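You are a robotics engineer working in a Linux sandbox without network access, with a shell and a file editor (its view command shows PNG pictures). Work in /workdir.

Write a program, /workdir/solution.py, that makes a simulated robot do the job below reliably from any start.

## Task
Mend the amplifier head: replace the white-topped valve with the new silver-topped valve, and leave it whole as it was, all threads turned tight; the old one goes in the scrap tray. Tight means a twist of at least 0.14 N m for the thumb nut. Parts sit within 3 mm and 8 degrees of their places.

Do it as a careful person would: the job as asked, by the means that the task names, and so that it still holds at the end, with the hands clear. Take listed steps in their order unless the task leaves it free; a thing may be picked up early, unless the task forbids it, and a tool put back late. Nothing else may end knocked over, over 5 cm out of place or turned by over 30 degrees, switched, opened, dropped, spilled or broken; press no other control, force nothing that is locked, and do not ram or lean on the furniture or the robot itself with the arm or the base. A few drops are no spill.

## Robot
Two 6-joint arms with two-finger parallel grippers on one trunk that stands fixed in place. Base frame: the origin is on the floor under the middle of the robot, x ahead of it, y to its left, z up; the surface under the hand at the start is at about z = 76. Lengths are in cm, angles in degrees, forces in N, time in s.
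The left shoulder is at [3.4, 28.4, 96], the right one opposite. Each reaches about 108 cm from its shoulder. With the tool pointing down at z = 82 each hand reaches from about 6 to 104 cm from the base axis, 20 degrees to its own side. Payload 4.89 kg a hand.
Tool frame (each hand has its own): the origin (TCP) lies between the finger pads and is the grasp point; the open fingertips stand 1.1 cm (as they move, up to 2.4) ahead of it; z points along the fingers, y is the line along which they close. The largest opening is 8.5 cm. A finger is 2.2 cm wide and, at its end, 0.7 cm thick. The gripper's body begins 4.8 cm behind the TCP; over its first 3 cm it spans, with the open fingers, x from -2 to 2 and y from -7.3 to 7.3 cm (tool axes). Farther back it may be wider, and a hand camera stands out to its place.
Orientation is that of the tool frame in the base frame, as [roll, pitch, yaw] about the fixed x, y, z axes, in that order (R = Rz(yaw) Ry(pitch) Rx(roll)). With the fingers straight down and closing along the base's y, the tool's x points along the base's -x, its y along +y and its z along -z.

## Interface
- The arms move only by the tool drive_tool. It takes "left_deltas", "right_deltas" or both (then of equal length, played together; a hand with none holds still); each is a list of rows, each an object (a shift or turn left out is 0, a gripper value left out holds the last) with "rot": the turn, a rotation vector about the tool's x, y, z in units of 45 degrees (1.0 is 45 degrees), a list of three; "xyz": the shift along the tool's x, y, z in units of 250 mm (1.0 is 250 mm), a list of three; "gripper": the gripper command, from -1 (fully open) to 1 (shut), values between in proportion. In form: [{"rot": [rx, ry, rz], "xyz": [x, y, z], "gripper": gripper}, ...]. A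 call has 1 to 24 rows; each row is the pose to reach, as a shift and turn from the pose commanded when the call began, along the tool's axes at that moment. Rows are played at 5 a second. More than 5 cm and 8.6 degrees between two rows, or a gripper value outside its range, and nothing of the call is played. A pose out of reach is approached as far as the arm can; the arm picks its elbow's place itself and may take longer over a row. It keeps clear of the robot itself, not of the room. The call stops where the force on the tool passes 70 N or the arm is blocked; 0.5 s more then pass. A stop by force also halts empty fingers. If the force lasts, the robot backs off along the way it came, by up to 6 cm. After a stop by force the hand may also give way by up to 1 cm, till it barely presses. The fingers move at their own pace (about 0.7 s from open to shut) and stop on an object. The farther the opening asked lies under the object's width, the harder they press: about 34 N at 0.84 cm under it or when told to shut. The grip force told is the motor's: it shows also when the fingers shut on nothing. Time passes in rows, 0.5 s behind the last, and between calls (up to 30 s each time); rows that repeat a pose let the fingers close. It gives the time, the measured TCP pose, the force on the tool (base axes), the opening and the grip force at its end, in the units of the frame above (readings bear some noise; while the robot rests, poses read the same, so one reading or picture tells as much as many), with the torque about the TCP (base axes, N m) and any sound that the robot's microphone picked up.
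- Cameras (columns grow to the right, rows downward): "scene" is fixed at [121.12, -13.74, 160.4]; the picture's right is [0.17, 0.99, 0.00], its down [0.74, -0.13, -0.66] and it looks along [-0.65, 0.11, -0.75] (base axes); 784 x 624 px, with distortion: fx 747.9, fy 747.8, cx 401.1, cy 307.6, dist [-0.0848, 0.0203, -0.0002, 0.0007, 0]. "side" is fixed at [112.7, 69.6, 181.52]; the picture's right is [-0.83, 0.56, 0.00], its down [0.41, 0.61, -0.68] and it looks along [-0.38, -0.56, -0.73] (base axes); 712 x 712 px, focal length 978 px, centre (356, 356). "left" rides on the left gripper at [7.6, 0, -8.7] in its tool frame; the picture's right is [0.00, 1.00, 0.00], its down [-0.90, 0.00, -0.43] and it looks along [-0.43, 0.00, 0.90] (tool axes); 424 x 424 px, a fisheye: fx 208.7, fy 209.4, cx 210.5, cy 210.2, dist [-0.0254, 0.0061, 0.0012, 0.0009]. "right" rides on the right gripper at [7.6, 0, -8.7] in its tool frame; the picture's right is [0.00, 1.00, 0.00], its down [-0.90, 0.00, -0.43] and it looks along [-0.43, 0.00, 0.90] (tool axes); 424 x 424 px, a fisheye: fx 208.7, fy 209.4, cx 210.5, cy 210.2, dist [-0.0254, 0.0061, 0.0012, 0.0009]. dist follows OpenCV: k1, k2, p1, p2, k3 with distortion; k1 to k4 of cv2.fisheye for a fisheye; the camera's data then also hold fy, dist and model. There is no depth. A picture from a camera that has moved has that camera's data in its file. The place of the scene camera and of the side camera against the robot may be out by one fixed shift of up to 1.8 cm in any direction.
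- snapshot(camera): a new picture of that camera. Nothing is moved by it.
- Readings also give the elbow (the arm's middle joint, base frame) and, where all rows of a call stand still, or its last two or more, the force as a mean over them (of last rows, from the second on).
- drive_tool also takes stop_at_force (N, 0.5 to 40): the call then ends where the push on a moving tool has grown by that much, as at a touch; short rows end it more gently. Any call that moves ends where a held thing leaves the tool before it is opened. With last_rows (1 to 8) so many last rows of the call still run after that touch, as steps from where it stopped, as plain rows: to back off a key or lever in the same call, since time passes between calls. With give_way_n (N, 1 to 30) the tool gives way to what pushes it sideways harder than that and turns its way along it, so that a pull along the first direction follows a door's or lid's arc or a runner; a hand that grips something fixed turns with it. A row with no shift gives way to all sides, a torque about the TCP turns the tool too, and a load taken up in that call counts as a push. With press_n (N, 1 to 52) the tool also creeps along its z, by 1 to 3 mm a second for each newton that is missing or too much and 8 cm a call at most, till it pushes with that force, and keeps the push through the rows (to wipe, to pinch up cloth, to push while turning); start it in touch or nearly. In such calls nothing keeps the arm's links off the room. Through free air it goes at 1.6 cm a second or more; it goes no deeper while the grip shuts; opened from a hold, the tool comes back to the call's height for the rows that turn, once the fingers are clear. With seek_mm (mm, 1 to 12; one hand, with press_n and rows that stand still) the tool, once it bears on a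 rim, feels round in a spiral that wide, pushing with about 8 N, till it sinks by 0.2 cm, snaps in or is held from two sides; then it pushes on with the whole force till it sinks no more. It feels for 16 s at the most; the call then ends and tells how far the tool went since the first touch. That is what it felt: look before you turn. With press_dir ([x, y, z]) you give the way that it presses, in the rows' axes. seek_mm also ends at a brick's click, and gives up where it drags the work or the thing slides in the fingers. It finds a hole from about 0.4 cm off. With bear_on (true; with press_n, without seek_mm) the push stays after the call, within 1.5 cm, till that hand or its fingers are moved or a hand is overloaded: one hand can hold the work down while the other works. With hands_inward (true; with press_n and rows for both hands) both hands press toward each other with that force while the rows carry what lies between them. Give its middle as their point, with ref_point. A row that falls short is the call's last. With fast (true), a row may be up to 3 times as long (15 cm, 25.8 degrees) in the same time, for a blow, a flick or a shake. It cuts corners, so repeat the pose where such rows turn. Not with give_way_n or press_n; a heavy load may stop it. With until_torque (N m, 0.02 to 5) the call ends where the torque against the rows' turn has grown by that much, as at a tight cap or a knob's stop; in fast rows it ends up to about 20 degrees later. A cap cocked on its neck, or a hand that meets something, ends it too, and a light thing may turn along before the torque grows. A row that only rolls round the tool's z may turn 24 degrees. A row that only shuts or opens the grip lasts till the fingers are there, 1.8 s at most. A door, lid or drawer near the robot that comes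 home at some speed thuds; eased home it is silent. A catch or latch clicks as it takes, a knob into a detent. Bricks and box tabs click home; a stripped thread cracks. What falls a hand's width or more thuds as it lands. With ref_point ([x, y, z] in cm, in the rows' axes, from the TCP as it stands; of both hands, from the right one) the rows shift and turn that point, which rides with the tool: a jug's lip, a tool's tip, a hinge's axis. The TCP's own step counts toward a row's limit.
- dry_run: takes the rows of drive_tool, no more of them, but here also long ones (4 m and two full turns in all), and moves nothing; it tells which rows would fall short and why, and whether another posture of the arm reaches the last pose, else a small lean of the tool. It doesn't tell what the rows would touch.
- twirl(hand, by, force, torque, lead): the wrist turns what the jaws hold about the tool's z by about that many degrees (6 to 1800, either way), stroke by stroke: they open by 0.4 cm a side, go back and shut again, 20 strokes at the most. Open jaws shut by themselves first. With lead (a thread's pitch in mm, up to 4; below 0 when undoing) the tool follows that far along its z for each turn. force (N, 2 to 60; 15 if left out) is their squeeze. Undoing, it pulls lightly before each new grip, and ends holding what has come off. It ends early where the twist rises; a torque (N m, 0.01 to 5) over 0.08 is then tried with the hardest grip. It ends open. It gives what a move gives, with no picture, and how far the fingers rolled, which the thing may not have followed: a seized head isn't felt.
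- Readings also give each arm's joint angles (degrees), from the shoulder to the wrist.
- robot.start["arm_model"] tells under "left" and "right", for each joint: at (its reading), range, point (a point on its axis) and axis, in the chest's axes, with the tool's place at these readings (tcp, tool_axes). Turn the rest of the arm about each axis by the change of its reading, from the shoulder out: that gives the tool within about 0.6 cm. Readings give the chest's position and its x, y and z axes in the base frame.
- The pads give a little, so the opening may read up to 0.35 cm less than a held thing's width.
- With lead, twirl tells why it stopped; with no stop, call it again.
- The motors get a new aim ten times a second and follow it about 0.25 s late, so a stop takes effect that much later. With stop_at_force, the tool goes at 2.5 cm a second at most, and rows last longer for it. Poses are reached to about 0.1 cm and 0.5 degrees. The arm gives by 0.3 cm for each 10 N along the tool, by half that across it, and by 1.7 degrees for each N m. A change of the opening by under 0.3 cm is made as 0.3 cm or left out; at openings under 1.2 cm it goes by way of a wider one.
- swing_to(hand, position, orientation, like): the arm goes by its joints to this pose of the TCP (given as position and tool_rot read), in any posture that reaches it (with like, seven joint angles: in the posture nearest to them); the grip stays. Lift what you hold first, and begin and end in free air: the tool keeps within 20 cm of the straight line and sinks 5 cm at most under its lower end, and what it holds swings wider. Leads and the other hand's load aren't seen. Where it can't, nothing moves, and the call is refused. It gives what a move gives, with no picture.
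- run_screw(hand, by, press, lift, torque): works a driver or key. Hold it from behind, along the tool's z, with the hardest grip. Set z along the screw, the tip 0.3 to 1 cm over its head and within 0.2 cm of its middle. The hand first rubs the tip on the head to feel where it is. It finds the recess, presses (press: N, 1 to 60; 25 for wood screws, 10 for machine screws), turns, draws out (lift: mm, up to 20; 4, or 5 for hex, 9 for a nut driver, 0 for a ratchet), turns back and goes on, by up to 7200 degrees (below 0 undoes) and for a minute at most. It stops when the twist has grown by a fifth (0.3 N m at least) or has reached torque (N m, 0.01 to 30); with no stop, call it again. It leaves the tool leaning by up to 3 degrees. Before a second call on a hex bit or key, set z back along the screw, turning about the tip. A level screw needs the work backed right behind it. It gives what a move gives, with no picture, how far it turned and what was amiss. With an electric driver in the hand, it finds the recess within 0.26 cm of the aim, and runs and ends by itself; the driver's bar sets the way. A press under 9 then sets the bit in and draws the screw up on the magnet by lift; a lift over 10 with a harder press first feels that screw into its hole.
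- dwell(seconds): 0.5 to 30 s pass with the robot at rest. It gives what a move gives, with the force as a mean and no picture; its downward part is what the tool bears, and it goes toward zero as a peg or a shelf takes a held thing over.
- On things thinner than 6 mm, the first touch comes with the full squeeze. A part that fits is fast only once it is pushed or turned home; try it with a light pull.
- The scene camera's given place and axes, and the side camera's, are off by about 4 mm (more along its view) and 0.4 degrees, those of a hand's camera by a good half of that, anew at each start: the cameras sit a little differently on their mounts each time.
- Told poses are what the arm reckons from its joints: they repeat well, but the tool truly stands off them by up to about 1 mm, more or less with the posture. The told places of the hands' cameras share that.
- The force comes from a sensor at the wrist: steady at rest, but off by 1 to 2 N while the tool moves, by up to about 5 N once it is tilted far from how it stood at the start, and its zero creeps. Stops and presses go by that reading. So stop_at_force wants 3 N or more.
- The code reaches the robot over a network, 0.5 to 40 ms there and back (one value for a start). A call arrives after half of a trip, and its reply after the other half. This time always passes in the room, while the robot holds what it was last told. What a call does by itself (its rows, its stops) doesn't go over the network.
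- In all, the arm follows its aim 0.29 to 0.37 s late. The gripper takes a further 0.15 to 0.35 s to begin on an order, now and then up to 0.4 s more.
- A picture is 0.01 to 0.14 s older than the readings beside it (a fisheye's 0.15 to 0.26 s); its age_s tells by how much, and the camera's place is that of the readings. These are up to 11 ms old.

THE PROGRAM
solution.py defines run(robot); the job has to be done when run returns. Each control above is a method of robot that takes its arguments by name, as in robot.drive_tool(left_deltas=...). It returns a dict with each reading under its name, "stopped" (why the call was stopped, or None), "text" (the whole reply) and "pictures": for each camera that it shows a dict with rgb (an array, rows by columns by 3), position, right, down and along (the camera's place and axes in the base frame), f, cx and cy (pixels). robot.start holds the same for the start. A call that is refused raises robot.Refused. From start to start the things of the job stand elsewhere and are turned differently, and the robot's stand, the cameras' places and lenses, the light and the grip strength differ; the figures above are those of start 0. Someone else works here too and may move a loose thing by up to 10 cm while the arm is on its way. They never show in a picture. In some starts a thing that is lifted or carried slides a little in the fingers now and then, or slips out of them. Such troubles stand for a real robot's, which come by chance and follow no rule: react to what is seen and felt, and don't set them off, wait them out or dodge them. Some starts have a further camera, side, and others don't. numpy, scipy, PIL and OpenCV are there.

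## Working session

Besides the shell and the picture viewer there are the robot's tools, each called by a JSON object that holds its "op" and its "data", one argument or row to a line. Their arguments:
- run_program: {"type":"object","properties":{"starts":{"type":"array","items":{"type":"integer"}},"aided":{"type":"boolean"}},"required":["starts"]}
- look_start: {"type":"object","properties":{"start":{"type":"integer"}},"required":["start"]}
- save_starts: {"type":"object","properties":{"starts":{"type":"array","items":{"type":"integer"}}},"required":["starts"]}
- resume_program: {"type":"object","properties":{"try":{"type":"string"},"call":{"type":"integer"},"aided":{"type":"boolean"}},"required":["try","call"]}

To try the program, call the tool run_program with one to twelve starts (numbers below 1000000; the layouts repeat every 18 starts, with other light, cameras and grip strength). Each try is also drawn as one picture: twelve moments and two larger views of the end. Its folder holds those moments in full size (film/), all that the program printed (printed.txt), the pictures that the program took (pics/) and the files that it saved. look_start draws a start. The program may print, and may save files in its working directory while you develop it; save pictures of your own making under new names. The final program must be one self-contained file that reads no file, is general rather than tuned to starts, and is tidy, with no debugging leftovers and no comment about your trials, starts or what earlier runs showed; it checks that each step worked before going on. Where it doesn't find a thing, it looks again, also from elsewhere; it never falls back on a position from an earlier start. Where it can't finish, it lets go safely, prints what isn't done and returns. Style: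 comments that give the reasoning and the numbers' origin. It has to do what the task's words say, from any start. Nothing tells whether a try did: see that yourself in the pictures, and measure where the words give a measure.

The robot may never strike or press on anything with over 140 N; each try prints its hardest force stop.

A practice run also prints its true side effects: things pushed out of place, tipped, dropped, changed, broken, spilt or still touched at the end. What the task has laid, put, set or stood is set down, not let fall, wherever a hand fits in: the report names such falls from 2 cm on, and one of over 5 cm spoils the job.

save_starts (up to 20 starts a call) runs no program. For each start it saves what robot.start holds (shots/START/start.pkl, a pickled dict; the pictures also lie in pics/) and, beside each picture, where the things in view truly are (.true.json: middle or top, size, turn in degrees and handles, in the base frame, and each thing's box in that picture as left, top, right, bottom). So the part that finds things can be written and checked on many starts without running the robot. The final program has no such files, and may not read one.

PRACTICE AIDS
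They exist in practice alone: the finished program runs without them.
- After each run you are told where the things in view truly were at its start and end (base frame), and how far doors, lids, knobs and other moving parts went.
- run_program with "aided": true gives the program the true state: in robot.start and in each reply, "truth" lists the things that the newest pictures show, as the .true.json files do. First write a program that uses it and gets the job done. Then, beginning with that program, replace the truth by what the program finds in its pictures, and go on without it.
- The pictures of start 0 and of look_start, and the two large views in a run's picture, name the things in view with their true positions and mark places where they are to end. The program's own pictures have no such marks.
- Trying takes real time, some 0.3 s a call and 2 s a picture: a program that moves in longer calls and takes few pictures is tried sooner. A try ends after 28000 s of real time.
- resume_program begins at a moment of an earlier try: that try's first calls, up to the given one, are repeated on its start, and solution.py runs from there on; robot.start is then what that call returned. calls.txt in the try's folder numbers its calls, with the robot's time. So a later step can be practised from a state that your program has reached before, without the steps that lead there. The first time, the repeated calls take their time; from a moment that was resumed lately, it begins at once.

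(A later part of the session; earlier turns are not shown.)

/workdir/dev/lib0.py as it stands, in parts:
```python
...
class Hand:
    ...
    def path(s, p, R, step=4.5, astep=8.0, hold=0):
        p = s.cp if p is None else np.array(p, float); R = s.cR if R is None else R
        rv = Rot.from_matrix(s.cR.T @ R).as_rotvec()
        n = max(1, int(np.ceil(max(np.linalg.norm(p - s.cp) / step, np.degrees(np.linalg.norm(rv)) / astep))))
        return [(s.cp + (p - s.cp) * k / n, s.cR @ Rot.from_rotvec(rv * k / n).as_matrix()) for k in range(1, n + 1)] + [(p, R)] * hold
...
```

```bash
cd /workdir; cat dev/mont.py dev/crop.py dev/short.sh dev/ls.py; python3 dev/ls.py 0 1 2 3 4 5 6 7 8 9 10 11 12 13 14 15 16 17; python3 -c "import cv2, scipy, numpy; print(cv2.__version__, scipy.__version__, numpy.__version__)"; python3 --version
```

```text
import sys,cv2,numpy as np
# mont.py out cols scale files...
out=sys.argv[1]; cols=int(sys.argv[2]); sc=float(sys.argv[3]); fs=sys.argv[4:]
ims=[]
for f in fs:
    im=cv2.imread(f); im=cv2.resize(im,None,fx=sc,fy=sc,interpolation=cv2.INTER_AREA if sc<1 else cv2.INTER_CUBIC)
    cv2.putText(im,f[-32:],(3,12),cv2.FONT_HERSHEY_SIMPLEX,0.4,(0,255,0),1); ims.append(im)
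h=max(i.shape[0] for i in ims); w=max(i.shape[1] for i in ims)
rows=(len(ims)+cols-1)//cols
M=np.zeros((rows*h,cols*w,3),np.uint8)
for k,i in enumerate(ims):
    M[k//cols*h:k//cols*h+i.shape[0],k%cols*w:k%cols*w+i.shape[1]]=i
cv2.imwrite(out,M)
import sys,cv2,numpy as np
# crop.py out scale  file x0 y0 x1 y1 [file ...]
out=sys.argv[1]; sc=float(sys.argv[2]); a=sys.argv[3:]
ims=[]
for k in range(0,len(a),5):
    im=cv2.imread(a[k]); x0,y0,x1,y1=map(int,a[k+1:k+5])
    ims.append(cv2.resize(im[y0:y1,x0:x1],None,fx=sc,fy=sc,interpolation=cv2.INTER_CUBIC))
h=max(i.shape[0] for i in ims)
M=np.hstack([np.pad(i,((0,h-i.shape[0]),(0,4),(0,0))) for i in ims])
cv2.imwrite(out,M)
#!/bin/bash
sed 's/ m=\[[^]]*\]//; s/ q=\[[^]]*\]//; s/stop=stopped in row [0-9]* ([a-z]* hand): \(.\{20\}\).*/STOP \1/; s/ stop=None//' | cut -c1-170
import json,glob,pickle,sys
for s in map(int,sys.argv[1:]):
    d=pickle.load(open(f'shots/{s}/start.pkl','rb'))
    print('==',s,list(d['pictures']),d['left_position'],d['left_tool_rot'],d['right_position'],d['right_tool_rot'],d['chest position'], d['pictures']['scene']['position'], d['pictures']['scene']['rgb'].shape, d['pictures']['left']['rgb'].shape, d['pictures']['left'].get('model'),d['pictures']['left']['f'])
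    seen={}
    for f in glob.glob(f'shots/{s}/pics/*.true.json'):
        for t in json.load(open(f))['things']:
            k=(t['name'],tuple(t.get('centre',t.get('top'))))
            seen[k]=t
    for k in sorted(seen):
        t=seen[k]
        print('   ',t['name'],k[1],t.get('size'),t.get('yaw'),t.get('tilt'),t.get('foot_top_z'))
== 0 ['scene', 'right', 'left', 'side'] [52.54, 19.52, 110.14] [-179.9, -0.1, 180.0] [61.88, -30.87, 110.46] [180.0, -0.1, 179.9] [0.0, -0.01, 96.0] [121.12 -13.74 160.4 ] (624, 784, 3) (424, 424, 3) fisheye 208.7
    amp head (72.8, 0.0, 83.1) [26.0, 12.9, 14.2] -90.0 0 [76.0, 90.2]
    cross screwdriver (90.0, -26.0, 77.5) [20.4, 3.4, 3.1] -82.0 0 [76.0, 79.1]
    scrap (73.6, -27.0, 76.4) [13.4, 10.4] -98.0 None None
    scrap tray (73.6, -27.0, 77.4) [14.0, 11.0, 2.8] -98.0 0 [76.0, 78.8]
    silver-topped valve (73.5, 2.2, 84.2) [3.2, 3.2, 8.0] -90.0 0 [80.2, 88.2]
    silver-topped valve (75.7, 27.7, 77.5) [3.2, 3.2, 8.0] -65.0 92 [75.5, 79.5]
    thumb nut (73.5, -5.4, 89.5) [2.2, 2.2, 1.1] -90.0 0 [89.0, 90.1]
    thumb nut (73.5, 5.4, 89.5) [2.2, 2.2, 1.1] -90.0 0 [89.0, 90.1]
    valve cage (73.5, 0.0, 85.0) [13.4, 5.6, 8.0] -90.0 0 [81.0, 89.0]
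    valve holder (74.7, 22.4, 77.0) [7.0, 7.0, 2.0] -80.0 0 [76.0, 78.0]
    white-topped valve (73.5, -2.2, 84.2) [3.2, 3.2, 8.0] -90.0 0 [80.2, 88.2]
== 1 ['scene', 'right', 'left', 'side'] [53.85, 32.4, 115.99] [-180.0, 0.0, -180.0] [51.52, -22.14, 110.39] [179.9, 0.1, -180.0] [0.02, -0.0, 96.01] [138.94 -16.17 147.85] (624, 784, 3) (424, 424, 3) fisheye 208.7
    scrap (83.7, -19.8, 76.4) [13.4, 10.4] -55.0 None None
    silver-topped valve (70.3, 24.6, 77.6) [3.2, 3.2, 8.0] -163.0 92 [75.2, 79.9]
    silver-topped valve (83.5, 7.2, 84.2) [3.2, 3.2, 8.0] -90.0 0 [80.2, 88.2]
    thumb nut (83.5, -0.4, 89.5) [2.2, 2.2, 1.1] -90.0 0 [89.0, 90.1]
    thumb nut (83.5, 10.4, 89.5) [2.2, 2.2, 1.1] -90.0 0 [89.0, 90.1]
    valve cage (83.5, 5.0, 85.0) [13.4, 5.6, 8.0] -90.0 0 [81.0, 89.0]
    white-topped valve (83.5, 2.8, 84.2) [3.2, 3.2, 8.0] -90.0 0 [80.2, 88.2]
== 2 ['scene', 'right', 'left', 'side'] [55.67, 24.66, 109.68] [180.0, 0.0, 180.0] [64.4, -35.44, 109.58] [-179.8, 0.1, 180.0] [-0.02, -0.01, 96.01] [ 15.79 -71.91 117.13] (624, 784, 3) (424, 424, 3) fisheye 208.7
    cross screwdriver (95.0, -31.0, 77.5) [20.4, 3.4, 3.1] -82.0 0 [76.0, 79.1]
    scrap (79.1, -32.6, 76.4) [13.4, 10.4] -128.0 None None
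    scrap tray (79.1, -32.6, 77.4) [14.0, 11.0, 2.8] -128.0 0 [76.0, 78.8]
    silver-topped valve (73.7, 17.5, 77.5) [3.2, 3.2, 8.0] -52.0 93 [75.4, 79.6]
    silver-topped valve (78.5, -2.8, 84.2) [3.2, 3.2, 8.0] -90.0 0 [80.2, 88.2]
    thumb nut (78.5, -10.4, 89.5) [2.2, 2.2, 1.1] -90.0 0 [89.0, 90.1]
    thumb nut (78.5, 0.4, 89.5) [2.2, 2.2, 1.1] -90.0 0 [89.0, 90.1]
    valve cage (78.5, -5.0, 85.0) [13.4, 5.6, 8.0] -90.0 0 [81.0, 89.0]
    valve holder (67.4, 20.8, 77.0) [7.0, 7.0, 2.0] -76.0 0 [76.0, 78.0]
    white-topped valve (78.5, -7.2, 84.2) [3.2, 3.2, 8.0] -90.0 0 [80.2, 88.2]
== 3 ['scene', 'right', 'left', 'side'] [53.45, 16.85, 109.46] [-180.0, 0.0, 180.0] [62.96, -34.14, 109.81] [-180.0, 0.1, 180.0] [-0.01, 0.01, 96.0] [102.68  53.76 149.77] (624, 784, 3) (424, 424, 3) fisheye 208.7
    amp head (67.8, -5.0, 83.1) [26.0, 12.9, 14.2] -90.0 0 [76.0, 90.2]
    cross screwdriver (85.0, -31.0, 77.5) [20.4, 3.4, 3.1] -82.0 0 [76.0, 79.1]
    flat screwdriver (90.5, -31.0, 77.5) [21.4, 3.4, 3.1] -86.0 0 [76.0, 79.1]
    scrap (71.0, -32.5, 76.4) [13.4, 10.4] -73.0 None None
    scrap tray (71.0, -32.5, 77.4) [14.0, 11.0, 2.8] -73.0 0 [76.0, 78.8]
    silver-topped valve (68.5, -2.8, 84.2) [3.2, 3.2, 8.0] -90.0 0 [80.2, 88.2]
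    silver-topped valve (69.5, 27.1, 77.6) [3.2, 3.2, 8.0] 137.0 92 [75.7, 79.4]
    thumb nut (68.5, -10.4, 89.5) [2.2, 2.2, 1.1] -90.0 0 [89.0, 90.1]
    thumb nut (68.5, 0.4, 89.5) [2.2, 2.2, 1.1] -90.0 0 [89.0, 90.1]
    valve cage (68.5, -5.0, 85.0) [13.4, 5.6, 8.0] -90.0 0 [81.0, 89.0]
    valve holder (69.0, 18.5, 77.0) [7.0, 7.0, 2.0] -90.0 0 [76.0, 78.0]
    white-topped valve (68.5, -7.2, 84.2) [3.2, 3.2, 8.0] -90.0 0 [80.2, 88.2]
== 4 ['scene', 'right', 'left', 'side'] [56.02, 29.47, 115.24] [180.0, 0.1, 180.0] [53.32, -17.25, 116.53] [-180.0, -0.1, 180.0] [0.02, 0.0, 96.01] [119.81 -37.85 184.4 ] (624, 784, 3) (424, 424, 3) fisheye 208.7
    amp head (52.8, 0.0, 83.1) [26.0, 12.9, 14.2] -90.0 0 [76.0, 90.2]
    buffing cloth (75.3, 37.8, 76.3) None None None None
    cross screwdriver (70.0, -26.0, 77.5) [20.4, 3.4, 3.1] -82.0 0 [76.0, 79.1]
    scrap (48.2, -28.1, 76.4) [13.4, 10.4] -63.0 None None
    scrap tray (48.2, -28.1, 77.4) [14.0, 11.0, 2.8] -63.0 0 [76.0, 78.8]
    silver-topped valve (53.5, 2.2, 84.2) [3.2, 3.2, 8.0] -90.0 0 [80.2, 88.2]
    silver-topped valve (58.0, 30.4, 77.6) [3.2, 3.2, 8.0] -127.0 92 [75.7, 79.4]
    thumb nut (53.5, -5.4, 89.5) [2.2, 2.2, 1.1] -90.0 0 [89.0, 90.1]
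    thumb nut (53.5, 5.4, 89.5) [2.2, 2.2, 1.1] -90.0 0 [89.0, 90.1]
    valve cage (53.5, 0.0, 85.0) [13.4, 5.6, 8.0] -90.0 0 [81.0, 89.0]
    valve holder (54.0, 23.5, 77.0) [7.0, 7.0, 2.0] -90.0 0 [76.0, 78.0]
    white-topped valve (53.5, -2.2, 84.2) [3.2, 3.2, 8.0] -90.0 0 [80.2, 88.2]
== 5 ['scene', 'right', 'left', 'side'] [55.26, 26.34, 112.35] [180.0, 0.0, 180.0] [53.57, -16.33, 115.38] [-179.9, 0.0, -180.0] [0.0, 0.0, 96.0] [118.91  40.39 148.27] (624, 784, 3) (424, 424, 3) fisheye 208.7
    amp head (72.8, 0.0, 83.1) [26.0, 12.9, 14.2] -90.0 0 [76.0, 90.2]
    scrap (66.3, -24.6, 76.4) [13.4, 10.4] -115.0 None None
    scrap tray (66.3, -24.6, 77.4) [14.0, 11.0, 2.8] -115.0 0 [76.0, 78.8]
    silver-topped valve (73.5, 2.2, 84.2) [3.2, 3.2, 8.0] -90.0 0 [80.2, 88.2]
    silver-topped valve (74.0, 32.5, 77.5) [3.2, 3.2, 8.0] -36.0 92 [75.5, 79.6]
    thumb nut (73.5, -5.4, 89.5) [2.2, 2.2, 1.1] -90.0 0 [89.0, 90.1]
    thumb nut (73.5, 5.4, 89.5) [2.2, 2.2, 1.1] -90.0 0 [89.0, 90.1]
    valve cage (73.5, 0.0, 85.0) [13.4, 5.6, 8.0] -90.0 0 [81.0, 89.0]
    valve holder (74.0, 23.5, 77.0) [7.0, 7.0, 2.0] -90.0 0 [76.0, 78.0]
    white-topped valve (73.5, -2.2, 84.2) [3.2, 3.2, 8.0] -90.0 0 [80.2, 88.2]
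== 6 ['scene', 'right', 'left', 'side'] [56.85, 21.55, 110.49] [180.0, 0.0, 180.0] [58.68, -22.72, 113.18] [-180.0, 0.0, -180.0] [-0.02, -0.0, 95.99] [121.68  -5.56 146.06] (624, 784, 3) (424, 424, 3) fisheye 208.7
    amp head (62.8, 0.0, 83.1) [26.0, 12.9, 14.2] -90.0 0 [76.0, 90.2]
    cross screwdriver (80.0, -26.0, 77.5) [20.4, 3.4, 3.1] -82.0 0 [76.0, 79.1]
    flat screwdriver (85.5, -26.0, 77.5) [21.4, 3.4, 3.1] -86.0 0 [76.0, 79.1]
    scrap (55.8, -26.4, 76.4) [13.4, 10.4] -74.0 None None
    scrap tray (55.8, -26.4, 77.4) [14.0, 11.0, 2.8] -74.0 0 [76.0, 78.8]
    silver-topped valve (63.5, 2.2, 84.2) [3.2, 3.2, 8.0] -90.0 0 [80.2, 88.2]
    silver-topped valve (70.0, 29.0, 77.6) [3.2, 3.2, 8.0] -145.0 92 [75.7, 79.4]
    thumb nut (63.5, -5.4, 89.5) [2.2, 2.2, 1.1] -90.0 0 [89.0, 90.1]
    thumb nut (63.5, 5.4, 89.5) [2.2, 2.2, 1.1] -90.0 0 [89.0, 90.1]
    valve cage (63.5, 0.0, 85.0) [13.4, 5.6, 8.0] -90.0 0 [81.0, 89.0]
    valve holder (64.0, 23.5, 77.0) [7.0, 7.0, 2.0] -90.0 0 [76.0, 78.0]
    white-topped valve (63.5, -2.2, 84.2) [3.2, 3.2, 8.0] -90.0 0 [80.2, 88.2]
== 7 ['scene', 'right', 'left', 'side'] [52.3, 20.26, 115.96] [179.9, 0.0, -179.9] [52.69, -19.13, 118.91] [180.0, 0.0, -180.0] [0.0, 0.0, 96.01] [125.31 -33.31 140.69] (624, 784, 3) (424, 424, 3) fisheye 208.7
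    amp head (62.8, 0.0, 83.1) [26.0, 12.9, 14.2] -90.0 0 [76.0, 90.2]
    scrap (69.6, -28.9, 76.4) [13.4, 10.4] -87.0 None None
    silver-topped valve (53.4, 23.0, 77.5) [3.2, 3.2, 8.0] 172.0 92 [75.5, 79.6]
    silver-topped valve (63.5, 2.2, 84.2) [3.2, 3.2, 8.0] -90.0 0 [80.2, 88.2]
    thumb nut (63.5, -5.4, 89.5) [2.2, 2.2, 1.1] -90.0 0 [89.0, 90.1]
    thumb nut (63.5, 5.4, 89.5) [2.2, 2.2, 1.1] -90.0 0 [89.0, 90.1]
    valve cage (63.5, 0.0, 85.0) [13.4, 5.6, 8.0] -90.0 0 [81.0, 89.0]
    valve holder (59.8, 26.5, 77.0) [7.0, 7.0, 2.0] -95.0 0 [76.0, 78.0]
    white-topped valve (63.5, -2.2, 84.2) [3.2, 3.2, 8.0] -90.0 0 [80.2, 88.2]
== 8 ['scene', 'right', 'left', 'side'] [52.06, 20.74, 115.92] [-180.0, 0.1, 180.0] [51.62, -21.92, 114.72] [-180.0, 0.0, -180.0] [0.0, 0.02, 95.98] [122.93  12.84 157.22] (624, 784, 3) (424, 424, 3) fisheye 208.7
    scrap (77.0, -31.3, 76.4) [13.4, 10.4] -71.0 None None
    silver-topped valve (70.6, 14.4, 77.6) [3.2, 3.2, 8.0] 157.0 92 [75.3, 79.8]
    silver-topped valve (78.5, -2.8, 84.2) [3.2, 3.2, 8.0] -90.0 0 [80.2, 88.2]
    thumb nut (78.5, -10.4, 89.5) [2.2, 2.2, 1.1] -90.0 0 [89.0, 90.1]
    thumb nut (78.5, 0.4, 89.5) [2.2, 2.2, 1.1] -90.0 0 [89.0, 90.1]
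    valve cage (78.5, -5.0, 85.0) [13.4, 5.6, 8.0] -90.0 0 [81.0, 89.0]
    white-topped valve (78.5, -7.2, 84.2) [3.2, 3.2, 8.0] -90.0 0 [80.2, 88.2]
== 9 ['scene', 'right', 'left', 'side'] [57.14, 26.75, 112.63] [180.0, 0.0, -180.0] [52.39, -19.87, 116.26] [180.0, 0.0, -180.0] [0.02, 0.01, 95.98] [146.9   17.58 187.98] (624, 784, 3) (424, 424, 3) fisheye 208.7
    scrap (82.9, -27.8, 76.4) [13.4, 10.4] -88.0 None None
    silver-topped valve (78.5, -2.8, 84.2) [3.2, 3.2, 8.0] -90.0 0 [80.2, 88.2]
    silver-topped valve (84.1, 20.7, 77.6) [3.2, 3.2, 8.0] -179.0 92 [75.7, 79.4]
    thumb nut (78.5, -10.4, 89.5) [2.2, 2.2, 1.1] -90.0 0 [89.0, 90.1]
    thumb nut (78.5, 0.4, 89.5) [2.2, 2.2, 1.1] -90.0 0 [89.0, 90.1]
    valve cage (78.5, -5.0, 85.0) [13.4, 5.6, 8.0] -90.0 0 [81.0, 89.0]
    valve holder (76.7, 15.4, 77.0) [7.0, 7.0, 2.0] -110.0 0 [76.0, 78.0]
    white-topped valve (78.5, -7.2, 84.2) [3.2, 3.2, 8.0] -90.0 0 [80.2, 88.2]
== 10 ['scene', 'right', 'left', 'side'] [48.57, 27.92, 113.46] [180.0, 0.1, -180.0] [53.37, -17.25, 108.85] [-180.0, 0.0, 180.0] [0.01, -0.01, 96.0] [181.02   6.4  121.41] (624, 784, 3) (424, 424, 3) fisheye 208.7
    amp head (77.8, 5.0, 83.1) [26.0, 12.9, 14.2] -90.0 0 [76.0, 90.2]
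    scrap (75.5, -22.1, 76.4) [13.4, 10.4] -87.0 None None
    scrap tray (75.5, -22.1, 77.4) [14.0, 11.0, 2.8] -87.0 0 [76.0, 78.8]
    silver-topped valve (78.5, 7.2, 84.2) [3.2, 3.2, 8.0] -90.0 0 [80.2, 88.2]
    silver-topped valve (80.9, 25.4, 77.5) [3.2, 3.2, 8.0] -171.0 92 [75.5, 79.6]
    thumb nut (78.5, -0.4, 89.5) [2.2, 2.2, 1.1] -90.0 0 [89.0, 90.1]
    thumb nut (78.5, 10.4, 89.5) [2.2, 2.2, 1.1] -90.0 0 [89.0, 90.1]
    valve cage (78.5, 5.0, 85.0) [13.4, 5.6, 8.0] -90.0 0 [81.0, 89.0]
    white-topped valve (78.5, 2.8, 84.2) [3.2, 3.2, 8.0] -90.0 0 [80.2, 88.2]
== 11 ['scene', 'right', 'left', 'side'] [51.84, 21.3, 112.58] [-180.0, 0.0, 180.0] [57.44, -26.06, 109.33] [-180.0, 0.1, 180.0] [0.0, -0.01, 95.99] [140.29  -9.45 152.77] (624, 784, 3) (424, 424, 3) fisheye 208.7
    amp head (82.8, -5.0, 83.1) [26.0, 12.9, 14.2] -90.0 0 [76.0, 90.2]
    scrap (88.7, -31.6, 76.4) [13.4, 10.4] -81.0 None None
    silver-topped valve (75.3, 17.6, 77.5) [3.2, 3.2, 8.0] -165.0 92 [75.5, 79.6]
    silver-topped valve (83.5, -2.8, 84.2) [3.2, 3.2, 8.0] -90.0 0 [80.2, 88.2]
    thumb nut (83.5, -10.4, 89.5) [2.2, 2.2, 1.1] -90.0 0 [89.0, 90.1]
    thumb nut (83.5, 0.4, 89.5) [2.2, 2.2, 1.1] -90.0 0 [89.0, 90.1]
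    valve cage (83.5, -5.0, 85.0) [13.4, 5.6, 8.0] -90.0 0 [81.0, 89.0]
    white-topped valve (83.5, -7.2, 84.2) [3.2, 3.2, 8.0] -90.0 0 [80.2, 88.2]
== 12 ['scene', 'right', 'left', 'side'] [54.52, 36.35, 118.32] [-180.0, 0.0, 179.9] [59.54, -13.72, 110.96] [180.0, 0.0, -180.0] [-0.0, 0.0, 96.02] [ 19.01 -63.71 127.24] (624, 784, 3) (424, 424, 3) fisheye 208.7
    amp head (67.8, 10.0, 83.1) [26.0, 12.9, 14.2] -90.0 0 [76.0, 90.2]
    cross screwdriver (85.0, -16.0, 77.5) [20.4, 3.4, 3.1] -82.0 0 [76.0, 79.1]
    scrap (62.7, -17.8, 76.4) [13.4, 10.4] -62.0 None None
    scrap tray (62.7, -17.8, 77.4) [14.0, 11.0, 2.8] -62.0 0 [76.0, 78.8]
    silver-topped valve (68.5, 12.2, 84.2) [3.2, 3.2, 8.0] -90.0 0 [80.2, 88.2]
    silver-topped valve (70.5, 42.0, 77.6) [3.2, 3.2, 8.0] 136.0 92 [75.2, 79.9]
    thumb nut (68.5, 4.6, 89.5) [2.2, 2.2, 1.1] -90.0 0 [89.0, 90.1]
    thumb nut (68.5, 15.4, 89.5) [2.2, 2.2, 1.1] -90.0 0 [89.0, 90.1]
    valve cage (68.5, 10.0, 85.0) [13.4, 5.6, 8.0] -90.0 0 [81.0, 89.0]
    valve holder (69.0, 33.5, 77.0) [7.0, 7.0, 2.0] -90.0 0 [76.0, 78.0]
    white-topped valve (68.5, 7.8, 84.2) [3.2, 3.2, 8.0] -90.0 0 [80.2, 88.2]
== 13 ['scene', 'right', 'left', 'side'] [62.54, 35.62, 112.27] [-179.9, 0.1, -180.0] [53.22, -17.5, 111.44] [179.9, 0.1, 179.9] [0.03, 0.01, 96.02] [118.53  -2.87 157.93] (624, 784, 3) (424, 424, 3) fisheye 208.7
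    amp head (67.8, 5.0, 83.1) [26.0, 12.9, 14.2] -90.0 0 [76.0, 90.2]
    scrap (64.7, -19.4, 76.4) [13.4, 10.4] -60.0 None None
    scrap tray (64.7, -19.4, 77.4) [14.0, 11.0, 2.8] -60.0 0 [76.0, 78.8]
    silver-topped valve (64.1, 37.6, 77.6) [3.2, 3.2, 8.0] 127.0 92 [75.6, 79.5]
    silver-topped valve (68.5, 7.2, 84.2) [3.2, 3.2, 8.0] -90.0 0 [80.2, 88.2]
    thumb nut (68.5, -0.4, 89.5) [2.2, 2.2, 1.1] -90.0 0 [89.0, 90.1]
    thumb nut (68.5, 10.4, 89.5) [2.2, 2.2, 1.1] -90.0 0 [89.0, 90.1]
    valve cage (68.5, 5.0, 85.0) [13.4, 5.6, 8.0] -90.0 0 [81.0, 89.0]
    valve holder (68.5, 28.4, 77.0) [7.0, 7.0, 2.0] -85.0 0 [76.0, 78.0]
    white-topped valve (68.5, 2.8, 84.2) [3.2, 3.2, 8.0] -90.0 0 [80.2, 88.2]
== 14 ['scene', 'right', 'left', 'side'] [54.81, 26.61, 112.27] [-180.0, 0.0, -180.0] [52.97, -18.33, 111.78] [179.9, 0.1, 179.9] [0.01, 0.0, 96.01] [136.45  27.62 147.25] (624, 784, 3) (424, 424, 3) fisheye 208.7
    scrap (79.6, -27.9, 76.4) [13.4, 10.4] -80.0 None None
    silver-topped valve (83.5, 2.2, 84.2) [3.2, 3.2, 8.0] -90.0 0 [80.2, 88.2]
    silver-topped valve (85.0, 30.1, 77.6) [3.2, 3.2, 8.0] 66.0 92 [75.2, 79.9]
    thumb nut (83.5, -5.4, 89.5) [2.2, 2.2, 1.1] -90.0 0 [89.0, 90.1]
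    thumb nut (83.5, 5.4, 89.5) [2.2, 2.2, 1.1] -90.0 0 [89.0, 90.1]
    valve cage (83.5, 0.0, 85.0) [13.4, 5.6, 8.0] -90.0 0 [81.0, 89.0]
    white-topped valve (83.5, -2.2, 84.2) [3.2, 3.2, 8.0] -90.0 0 [80.2, 88.2]
== 15 ['scene', 'right', 'left', 'side'] [57.11, 21.91, 109.95] [-180.0, 0.0, 180.0] [56.28, -27.09, 115.08] [180.0, 0.0, 180.0] [-0.01, 0.0, 95.99] [117.82 -11.23 161.03] (624, 784, 3) (424, 424, 3) fisheye 208.7
    amp head (72.8, -5.0, 83.1) [26.0, 12.9, 14.2] -90.0 0 [76.0, 90.2]
    scrap (73.4, -30.2, 76.4) [13.4, 10.4] -91.0 None None
    scrap tray (73.4, -30.2, 77.4) [14.0, 11.0, 2.8] -91.0 0 [76.0, 78.8]
    silver-topped valve (68.9, 18.4, 77.5) [3.2, 3.2, 8.0] 158.0 92 [75.5, 79.6]
    silver-topped valve (73.5, -2.8, 84.2) [3.2, 3.2, 8.0] -90.0 0 [80.2, 88.2]
    thumb nut (73.5, -10.4, 89.5) [2.2, 2.2, 1.1] -90.0 0 [89.0, 90.1]
    thumb nut (73.5, 0.4, 89.5) [2.2, 2.2, 1.1] -90.0 0 [89.0, 90.1]
    valve cage (73.5, -5.0, 85.0) [13.4, 5.6, 8.0] -90.0 0 [81.0, 89.0]
    valve holder (74.7, 21.6, 77.0) [7.0, 7.0, 2.0] -83.0 0 [76.0, 78.0]
    white-topped valve (73.5, -7.2, 84.2) [3.2, 3.2, 8.0] -90.0 0 [80.2, 88.2]
== 16 ['scene', 'right', 'left', 'side'] [53.87, 15.42, 108.98] [180.0, 0.0, 180.0] [54.36, -29.67, 109.19] [-180.0, 0.0, 180.0] [0.01, 0.01, 96.0] [125.33   0.87 145.23] (624, 784, 3) (424, 424, 3) fisheye 208.7
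    amp head (72.8, -5.0, 83.1) [26.0, 12.9, 14.2] -90.0 0 [76.0, 90.2]
    scrap (66.1, -31.6, 76.4) [13.4, 10.4] -120.0 None None
    scrap tray (66.1, -31.6, 77.4) [14.0, 11.0, 2.8] -120.0 0 [76.0, 78.8]
    silver-topped valve (63.8, 13.2, 77.5) [3.2, 3.2, 8.0] -135.0 92 [75.5, 79.6]
    silver-topped valve (73.5, -2.8, 84.2) [3.2, 3.2, 8.0] -90.0 0 [80.2, 88.2]
    thumb nut (73.5, -10.4, 89.5) [2.2, 2.2, 1.1] -90.0 0 [89.0, 90.1]
    thumb nut (73.5, 0.4, 89.5) [2.2, 2.2, 1.1] -90.0 0 [89.0, 90.1]
    valve cage (73.5, -5.0, 85.0) [13.4, 5.6, 8.0] -90.0 0 [81.0, 89.0]
    valve holder (74.0, 18.5, 77.0) [7.0, 7.0, 2.0] -90.0 0 [76.0, 78.0]
    white-topped valve (73.5, -7.2, 84.2) [3.2, 3.2, 8.0] -90.0 0 [80.2, 88.2]
== 17 ['scene', 'right', 'left', 'side'] [51.41, 22.38, 108.73] [-180.0, 0.0, 180.0] [50.47, -24.39, 111.32] [179.9, 0.0, 179.9] [-0.0, 0.01, 96.0] [112.65 -32.53 159.38] (624, 784, 3) (424, 424, 3) fisheye 208.7
    amp head (62.8, -5.0, 83.1) [26.0, 12.9, 14.2] -90.0 0 [76.0, 90.2]
    scrap (66.3, -33.7, 76.4) [13.4, 10.4] -77.0 None None
    scrap tray (66.3, -33.7, 77.4) [14.0, 11.0, 2.8] -77.0 0 [76.0, 78.8]
    silver-topped valve (63.2, 25.4, 77.6) [3.2, 3.2, 8.0] -51.0 92 [75.7, 79.4]
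    silver-topped valve (63.5, -2.8, 84.2) [3.2, 3.2, 8.0] -90.0 0 [80.2, 88.2]
    thumb nut (63.5, -10.4, 89.5) [2.2, 2.2, 1.1] -90.0 0 [89.0, 90.1]
    thumb nut (63.5, 0.4, 89.5) [2.2, 2.2, 1.1] -90.0 0 [89.0, 90.1]
    valve cage (63.5, -5.0, 85.0) [13.4, 5.6, 8.0] -90.0 0 [81.0, 89.0]
    valve holder (64.0, 18.5, 77.0) [7.0, 7.0, 2.0] -90.0 0 [76.0, 78.0]
    white-topped valve (63.5, -7.2, 84.2) [3.2, 3.2, 8.0] -90.0 0 [80.2, 88.2]
4.12.0 1.16.1 2.3.5
Python 3.13.15
```

```bash
cd /workdir; cat > dev/sheet.py <<'EOF'
import sys,pickle,cv2,numpy as np
# sheet.py out cols scale hand tag starts...
out,cols,sc,hand,tag=sys.argv[1],int(sys.argv[2]),float(sys.argv[3]),sys.argv[4],sys.argv[5]
ims=[]
for s in sys.argv[6:]:
    d=pickle.load(open(f'runs/012_start{s}/views.pkl','rb'))['data']
    for v in d:
        if (hand=='*' or v['hand']==hand) and (tag=='*' or v['tag']==tag):
            im=cv2.resize(v['pic']['rgb'][...,::-1],None,fx=sc,fy=sc,interpolation=cv2.INTER_AREA if sc<1 else cv2.INTER_CUBIC).copy()
            cv2.putText(im,f"{s} {v['hand']} {v['tag']}",(3,12),cv2.FONT_HERSHEY_SIMPLEX,0.45,(0,255,0),1); ims.append(im)
h,w=ims[0].shape[:2]; rows=(len(ims)+cols-1)//cols
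M=np.zeros((rows*h,cols*w,3),np.uint8)
for k,i in enumerate(ims): M[k//cols*h:k//cols*h+h,k%cols*w:k%cols*w+w]=i
cv2.imwrite(out,M)
EOF
python3 dev/sheet.py dev/m1.png 5 0.9 '*' '*' 0; python3 dev/sheet.py dev/m2.png 4 1 left A 0 1 2 3 4 5 6 7 8 9 10 11
```

```text
(no output)
```

View /workdir/dev/m1.png

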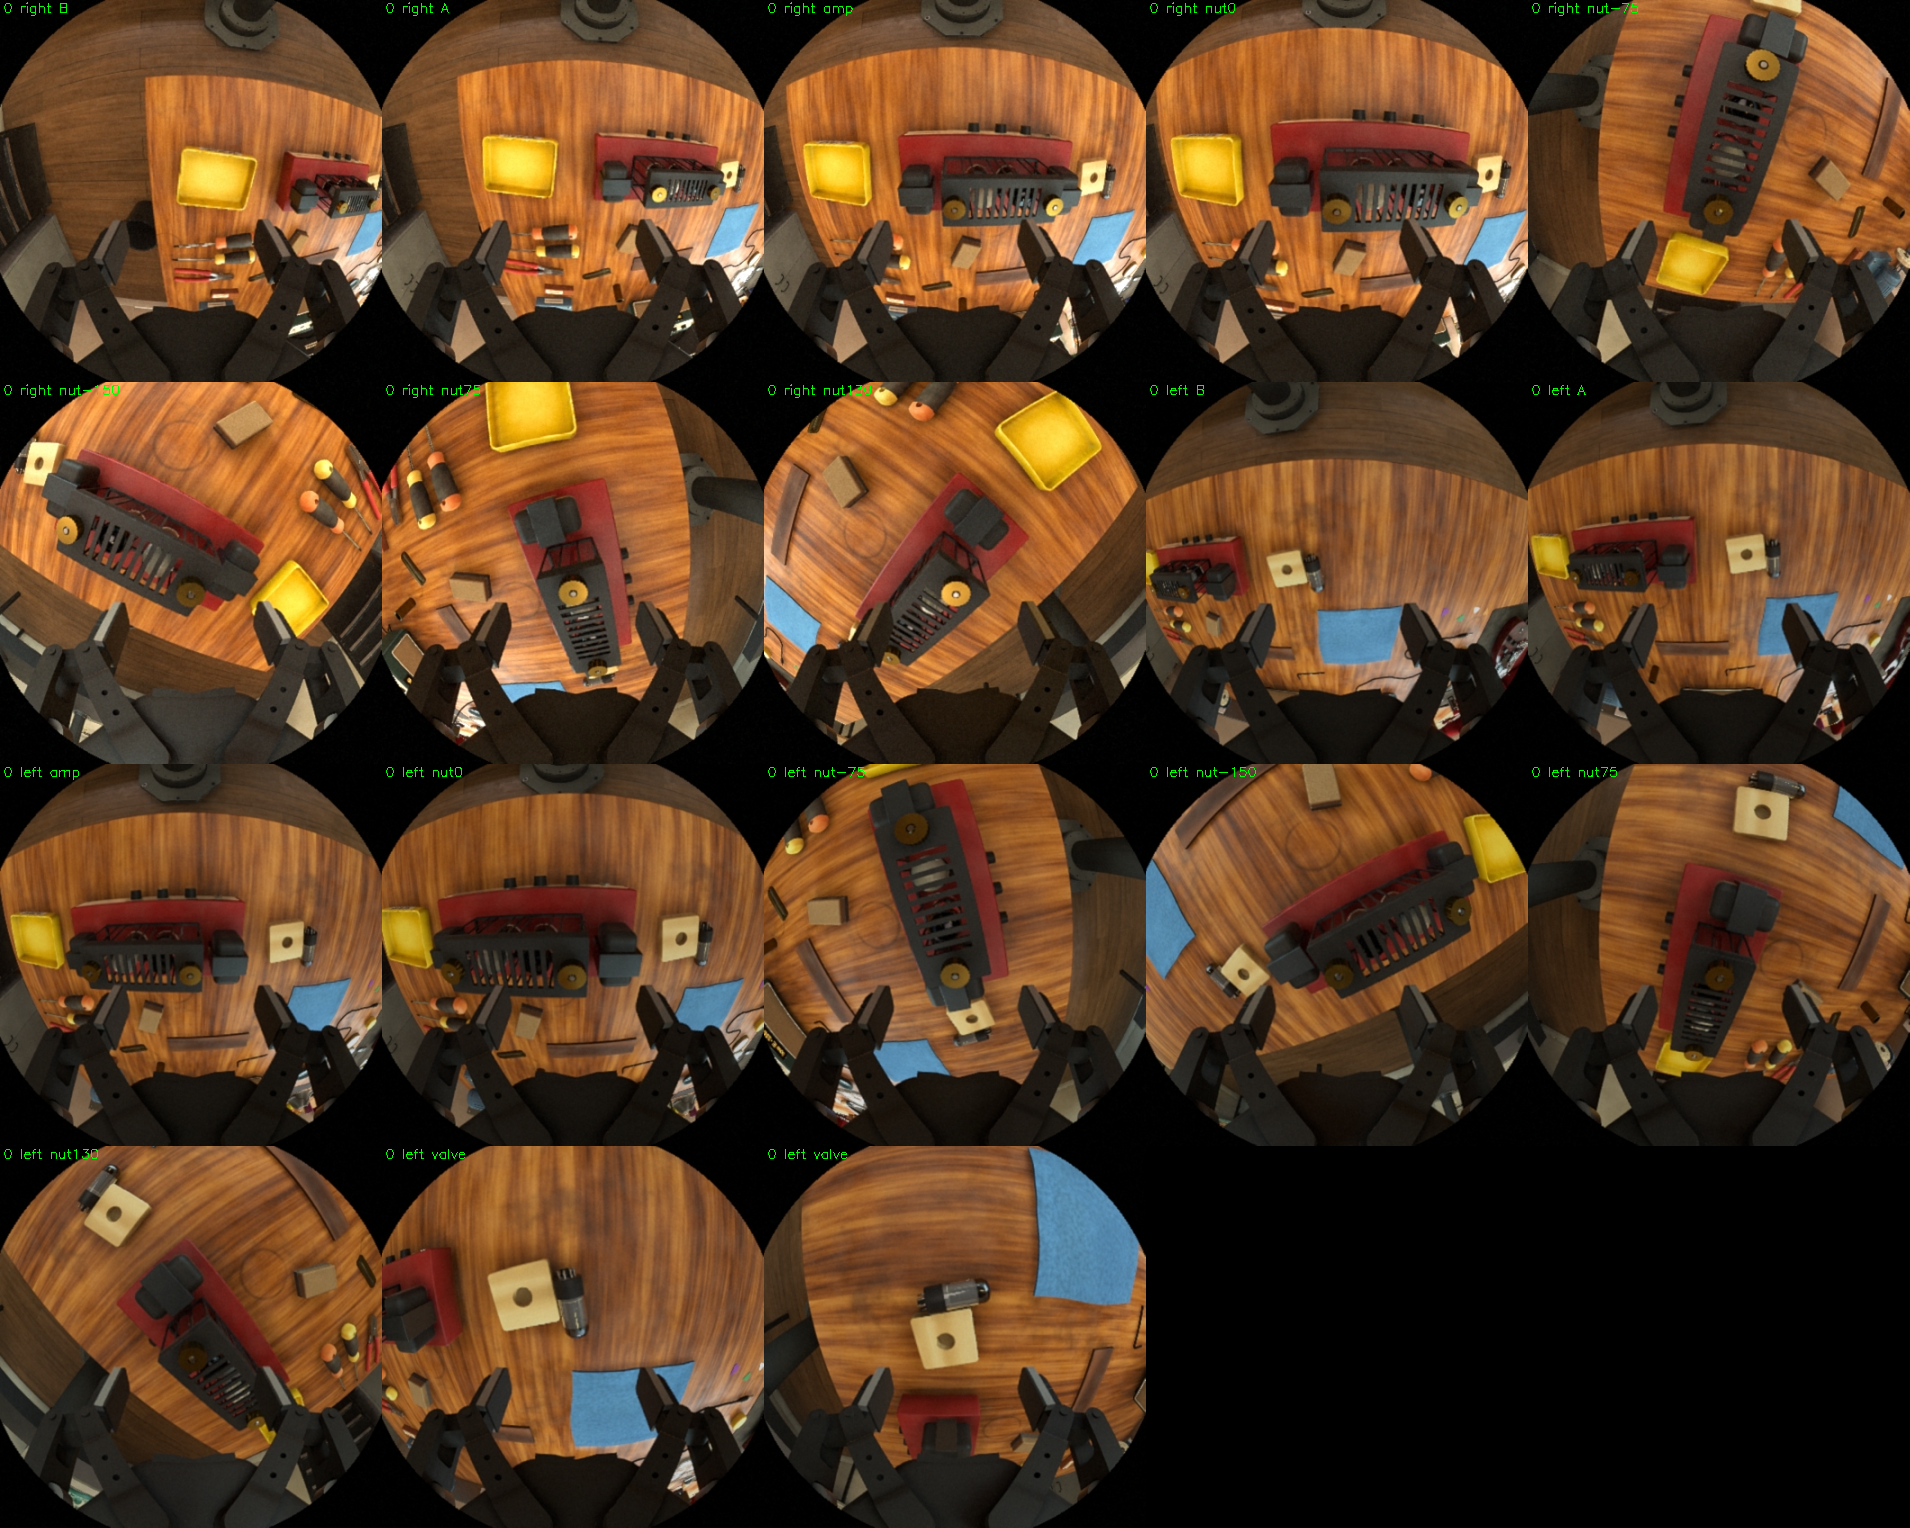

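View /workdir/dev/m2.png

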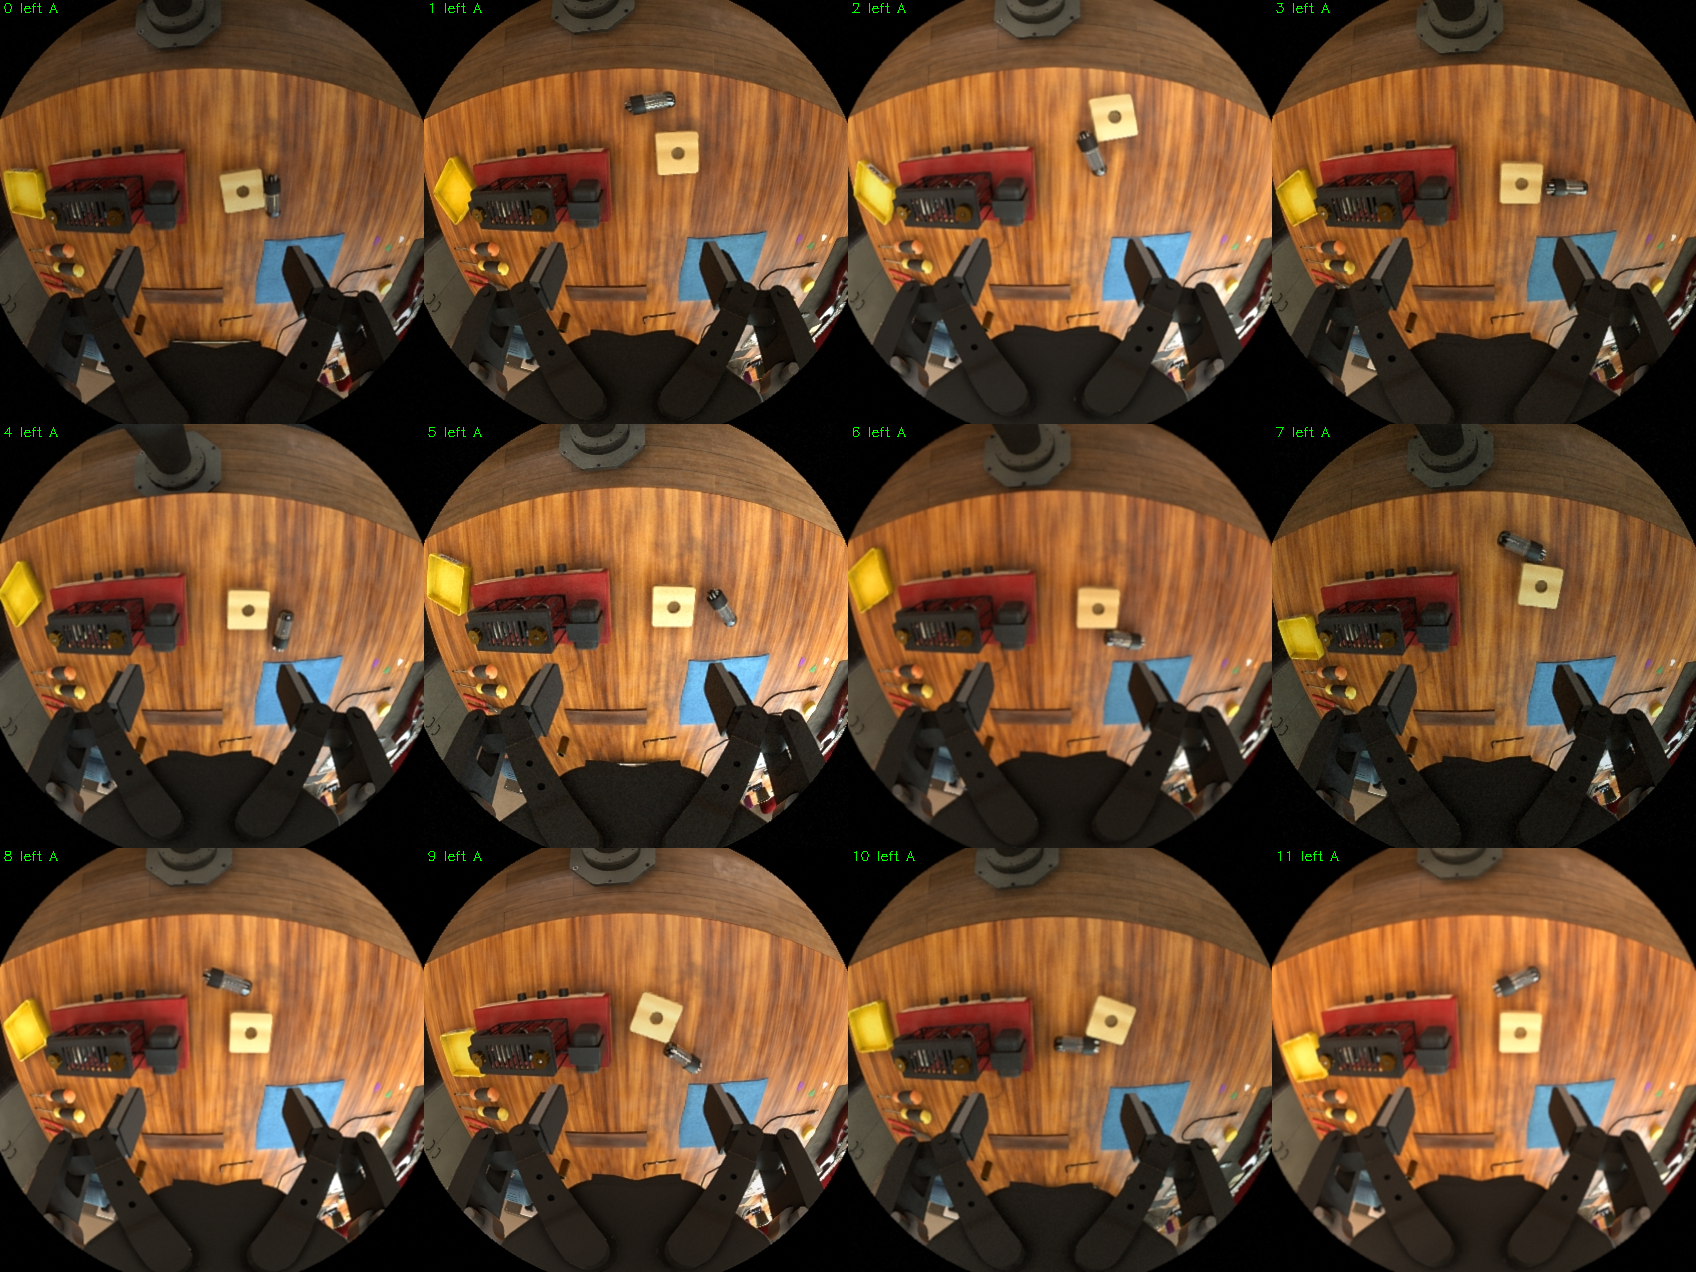

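```bash
cd /workdir; cat > dev/cam.py <<'EOF'
import numpy as np, cv2, pickle
def project(pic, P):
    P=np.asarray(P,float); d=P-np.asarray(pic['position'])
    x,y,z=d@np.asarray(pic['right']), d@np.asarray(pic['down']), d@np.asarray(pic['along'])
    r=np.hypot(x,y)+1e-9; th=np.arctan2(r,z); k=pic['dist']; t2=th*th
    s=th*(1+t2*(k[0]+t2*(k[1]+t2*(k[2]+t2*k[3]))))/r
    return np.stack([pic['cx']+pic['f']*s*x, pic['cy']+pic['fy']*s*y],-1)
def topview(pic, c, z, half, res):
    n=int(round(half/res)); g=np.arange(-n,n+1)*res
    X,Y=np.meshgrid(c[0]+g, c[1]+g, indexing='ij')
    uv=project(pic,np.stack([X,Y,np.full_like(X,z)],-1)).astype(np.float32)
    return cv2.remap(pic['rgb'],uv[...,0],uv[...,1],cv2.INTER_CUBIC)
def load(s): return pickle.load(open(f'/workdir/runs/012_start{s}/views.pkl','rb'))
def sheet(ims, cols, out):
    h=max(i.shape[0] for i in ims); w=max(i.shape[1] for i in ims); rows=(len(ims)+cols-1)//cols
    M=np.zeros((rows*(h+2),cols*(w+2),3),np.uint8)
    for k,i in enumerate(ims):
        if i.ndim==2: i=np.dstack([i]*3)
        M[k//cols*(h+2):k//cols*(h+2)+i.shape[0],k%cols*(w+2):k%cols*(w+2)+i.shape[1]]=i
    cv2.imwrite(out,M[...,::-1])
EOF
cat > /tmp/a.py <<'EOF'
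import sys; sys.path.insert(0,'/workdir/dev')
from cam import *
ims=[];ims2=[]
for s in range(12):
    D=load(s)['data']
    for v in D:
        if v['tag']=='valve':
            t=[t for t in v['truth'] if t['name']=='silver-topped valve' and t['tilt']>45][0]
            ims.append(topview(v['pic'],t['centre'],77.55,6,0.04))
        if v['tag'].startswith('nut') :
            t=[t for t in v['truth'] if t['name']=='thumb nut']; t=min(t,key=lambda t:np.hypot(*(t['centre'][:2]-v['p'][:2])))
            ims2.append(topview(v['pic'],t['centre'],90.1,1.8,0.025))
sheet(ims,6,'/workdir/dev/m1.png'); sheet(ims2,10,'/workdir/dev/m2.png')
print(t, v['pic'].keys())
EOF
python3 /tmp/a.py
```

```text
{'name': 'silver-topped valve', 'centre': [75.3, 17.6, 77.5], 'size': [3.2, 3.2, 8.0], 'yaw': -165.0, 'tilt': 92, 'foot_top_z': [75.5, 79.6]} dict_keys(['position', 'right', 'down', 'along', 'f', 'cx', 'cy', 'fy', 'dist', 'model', 'age_s', 'rgb'])
```

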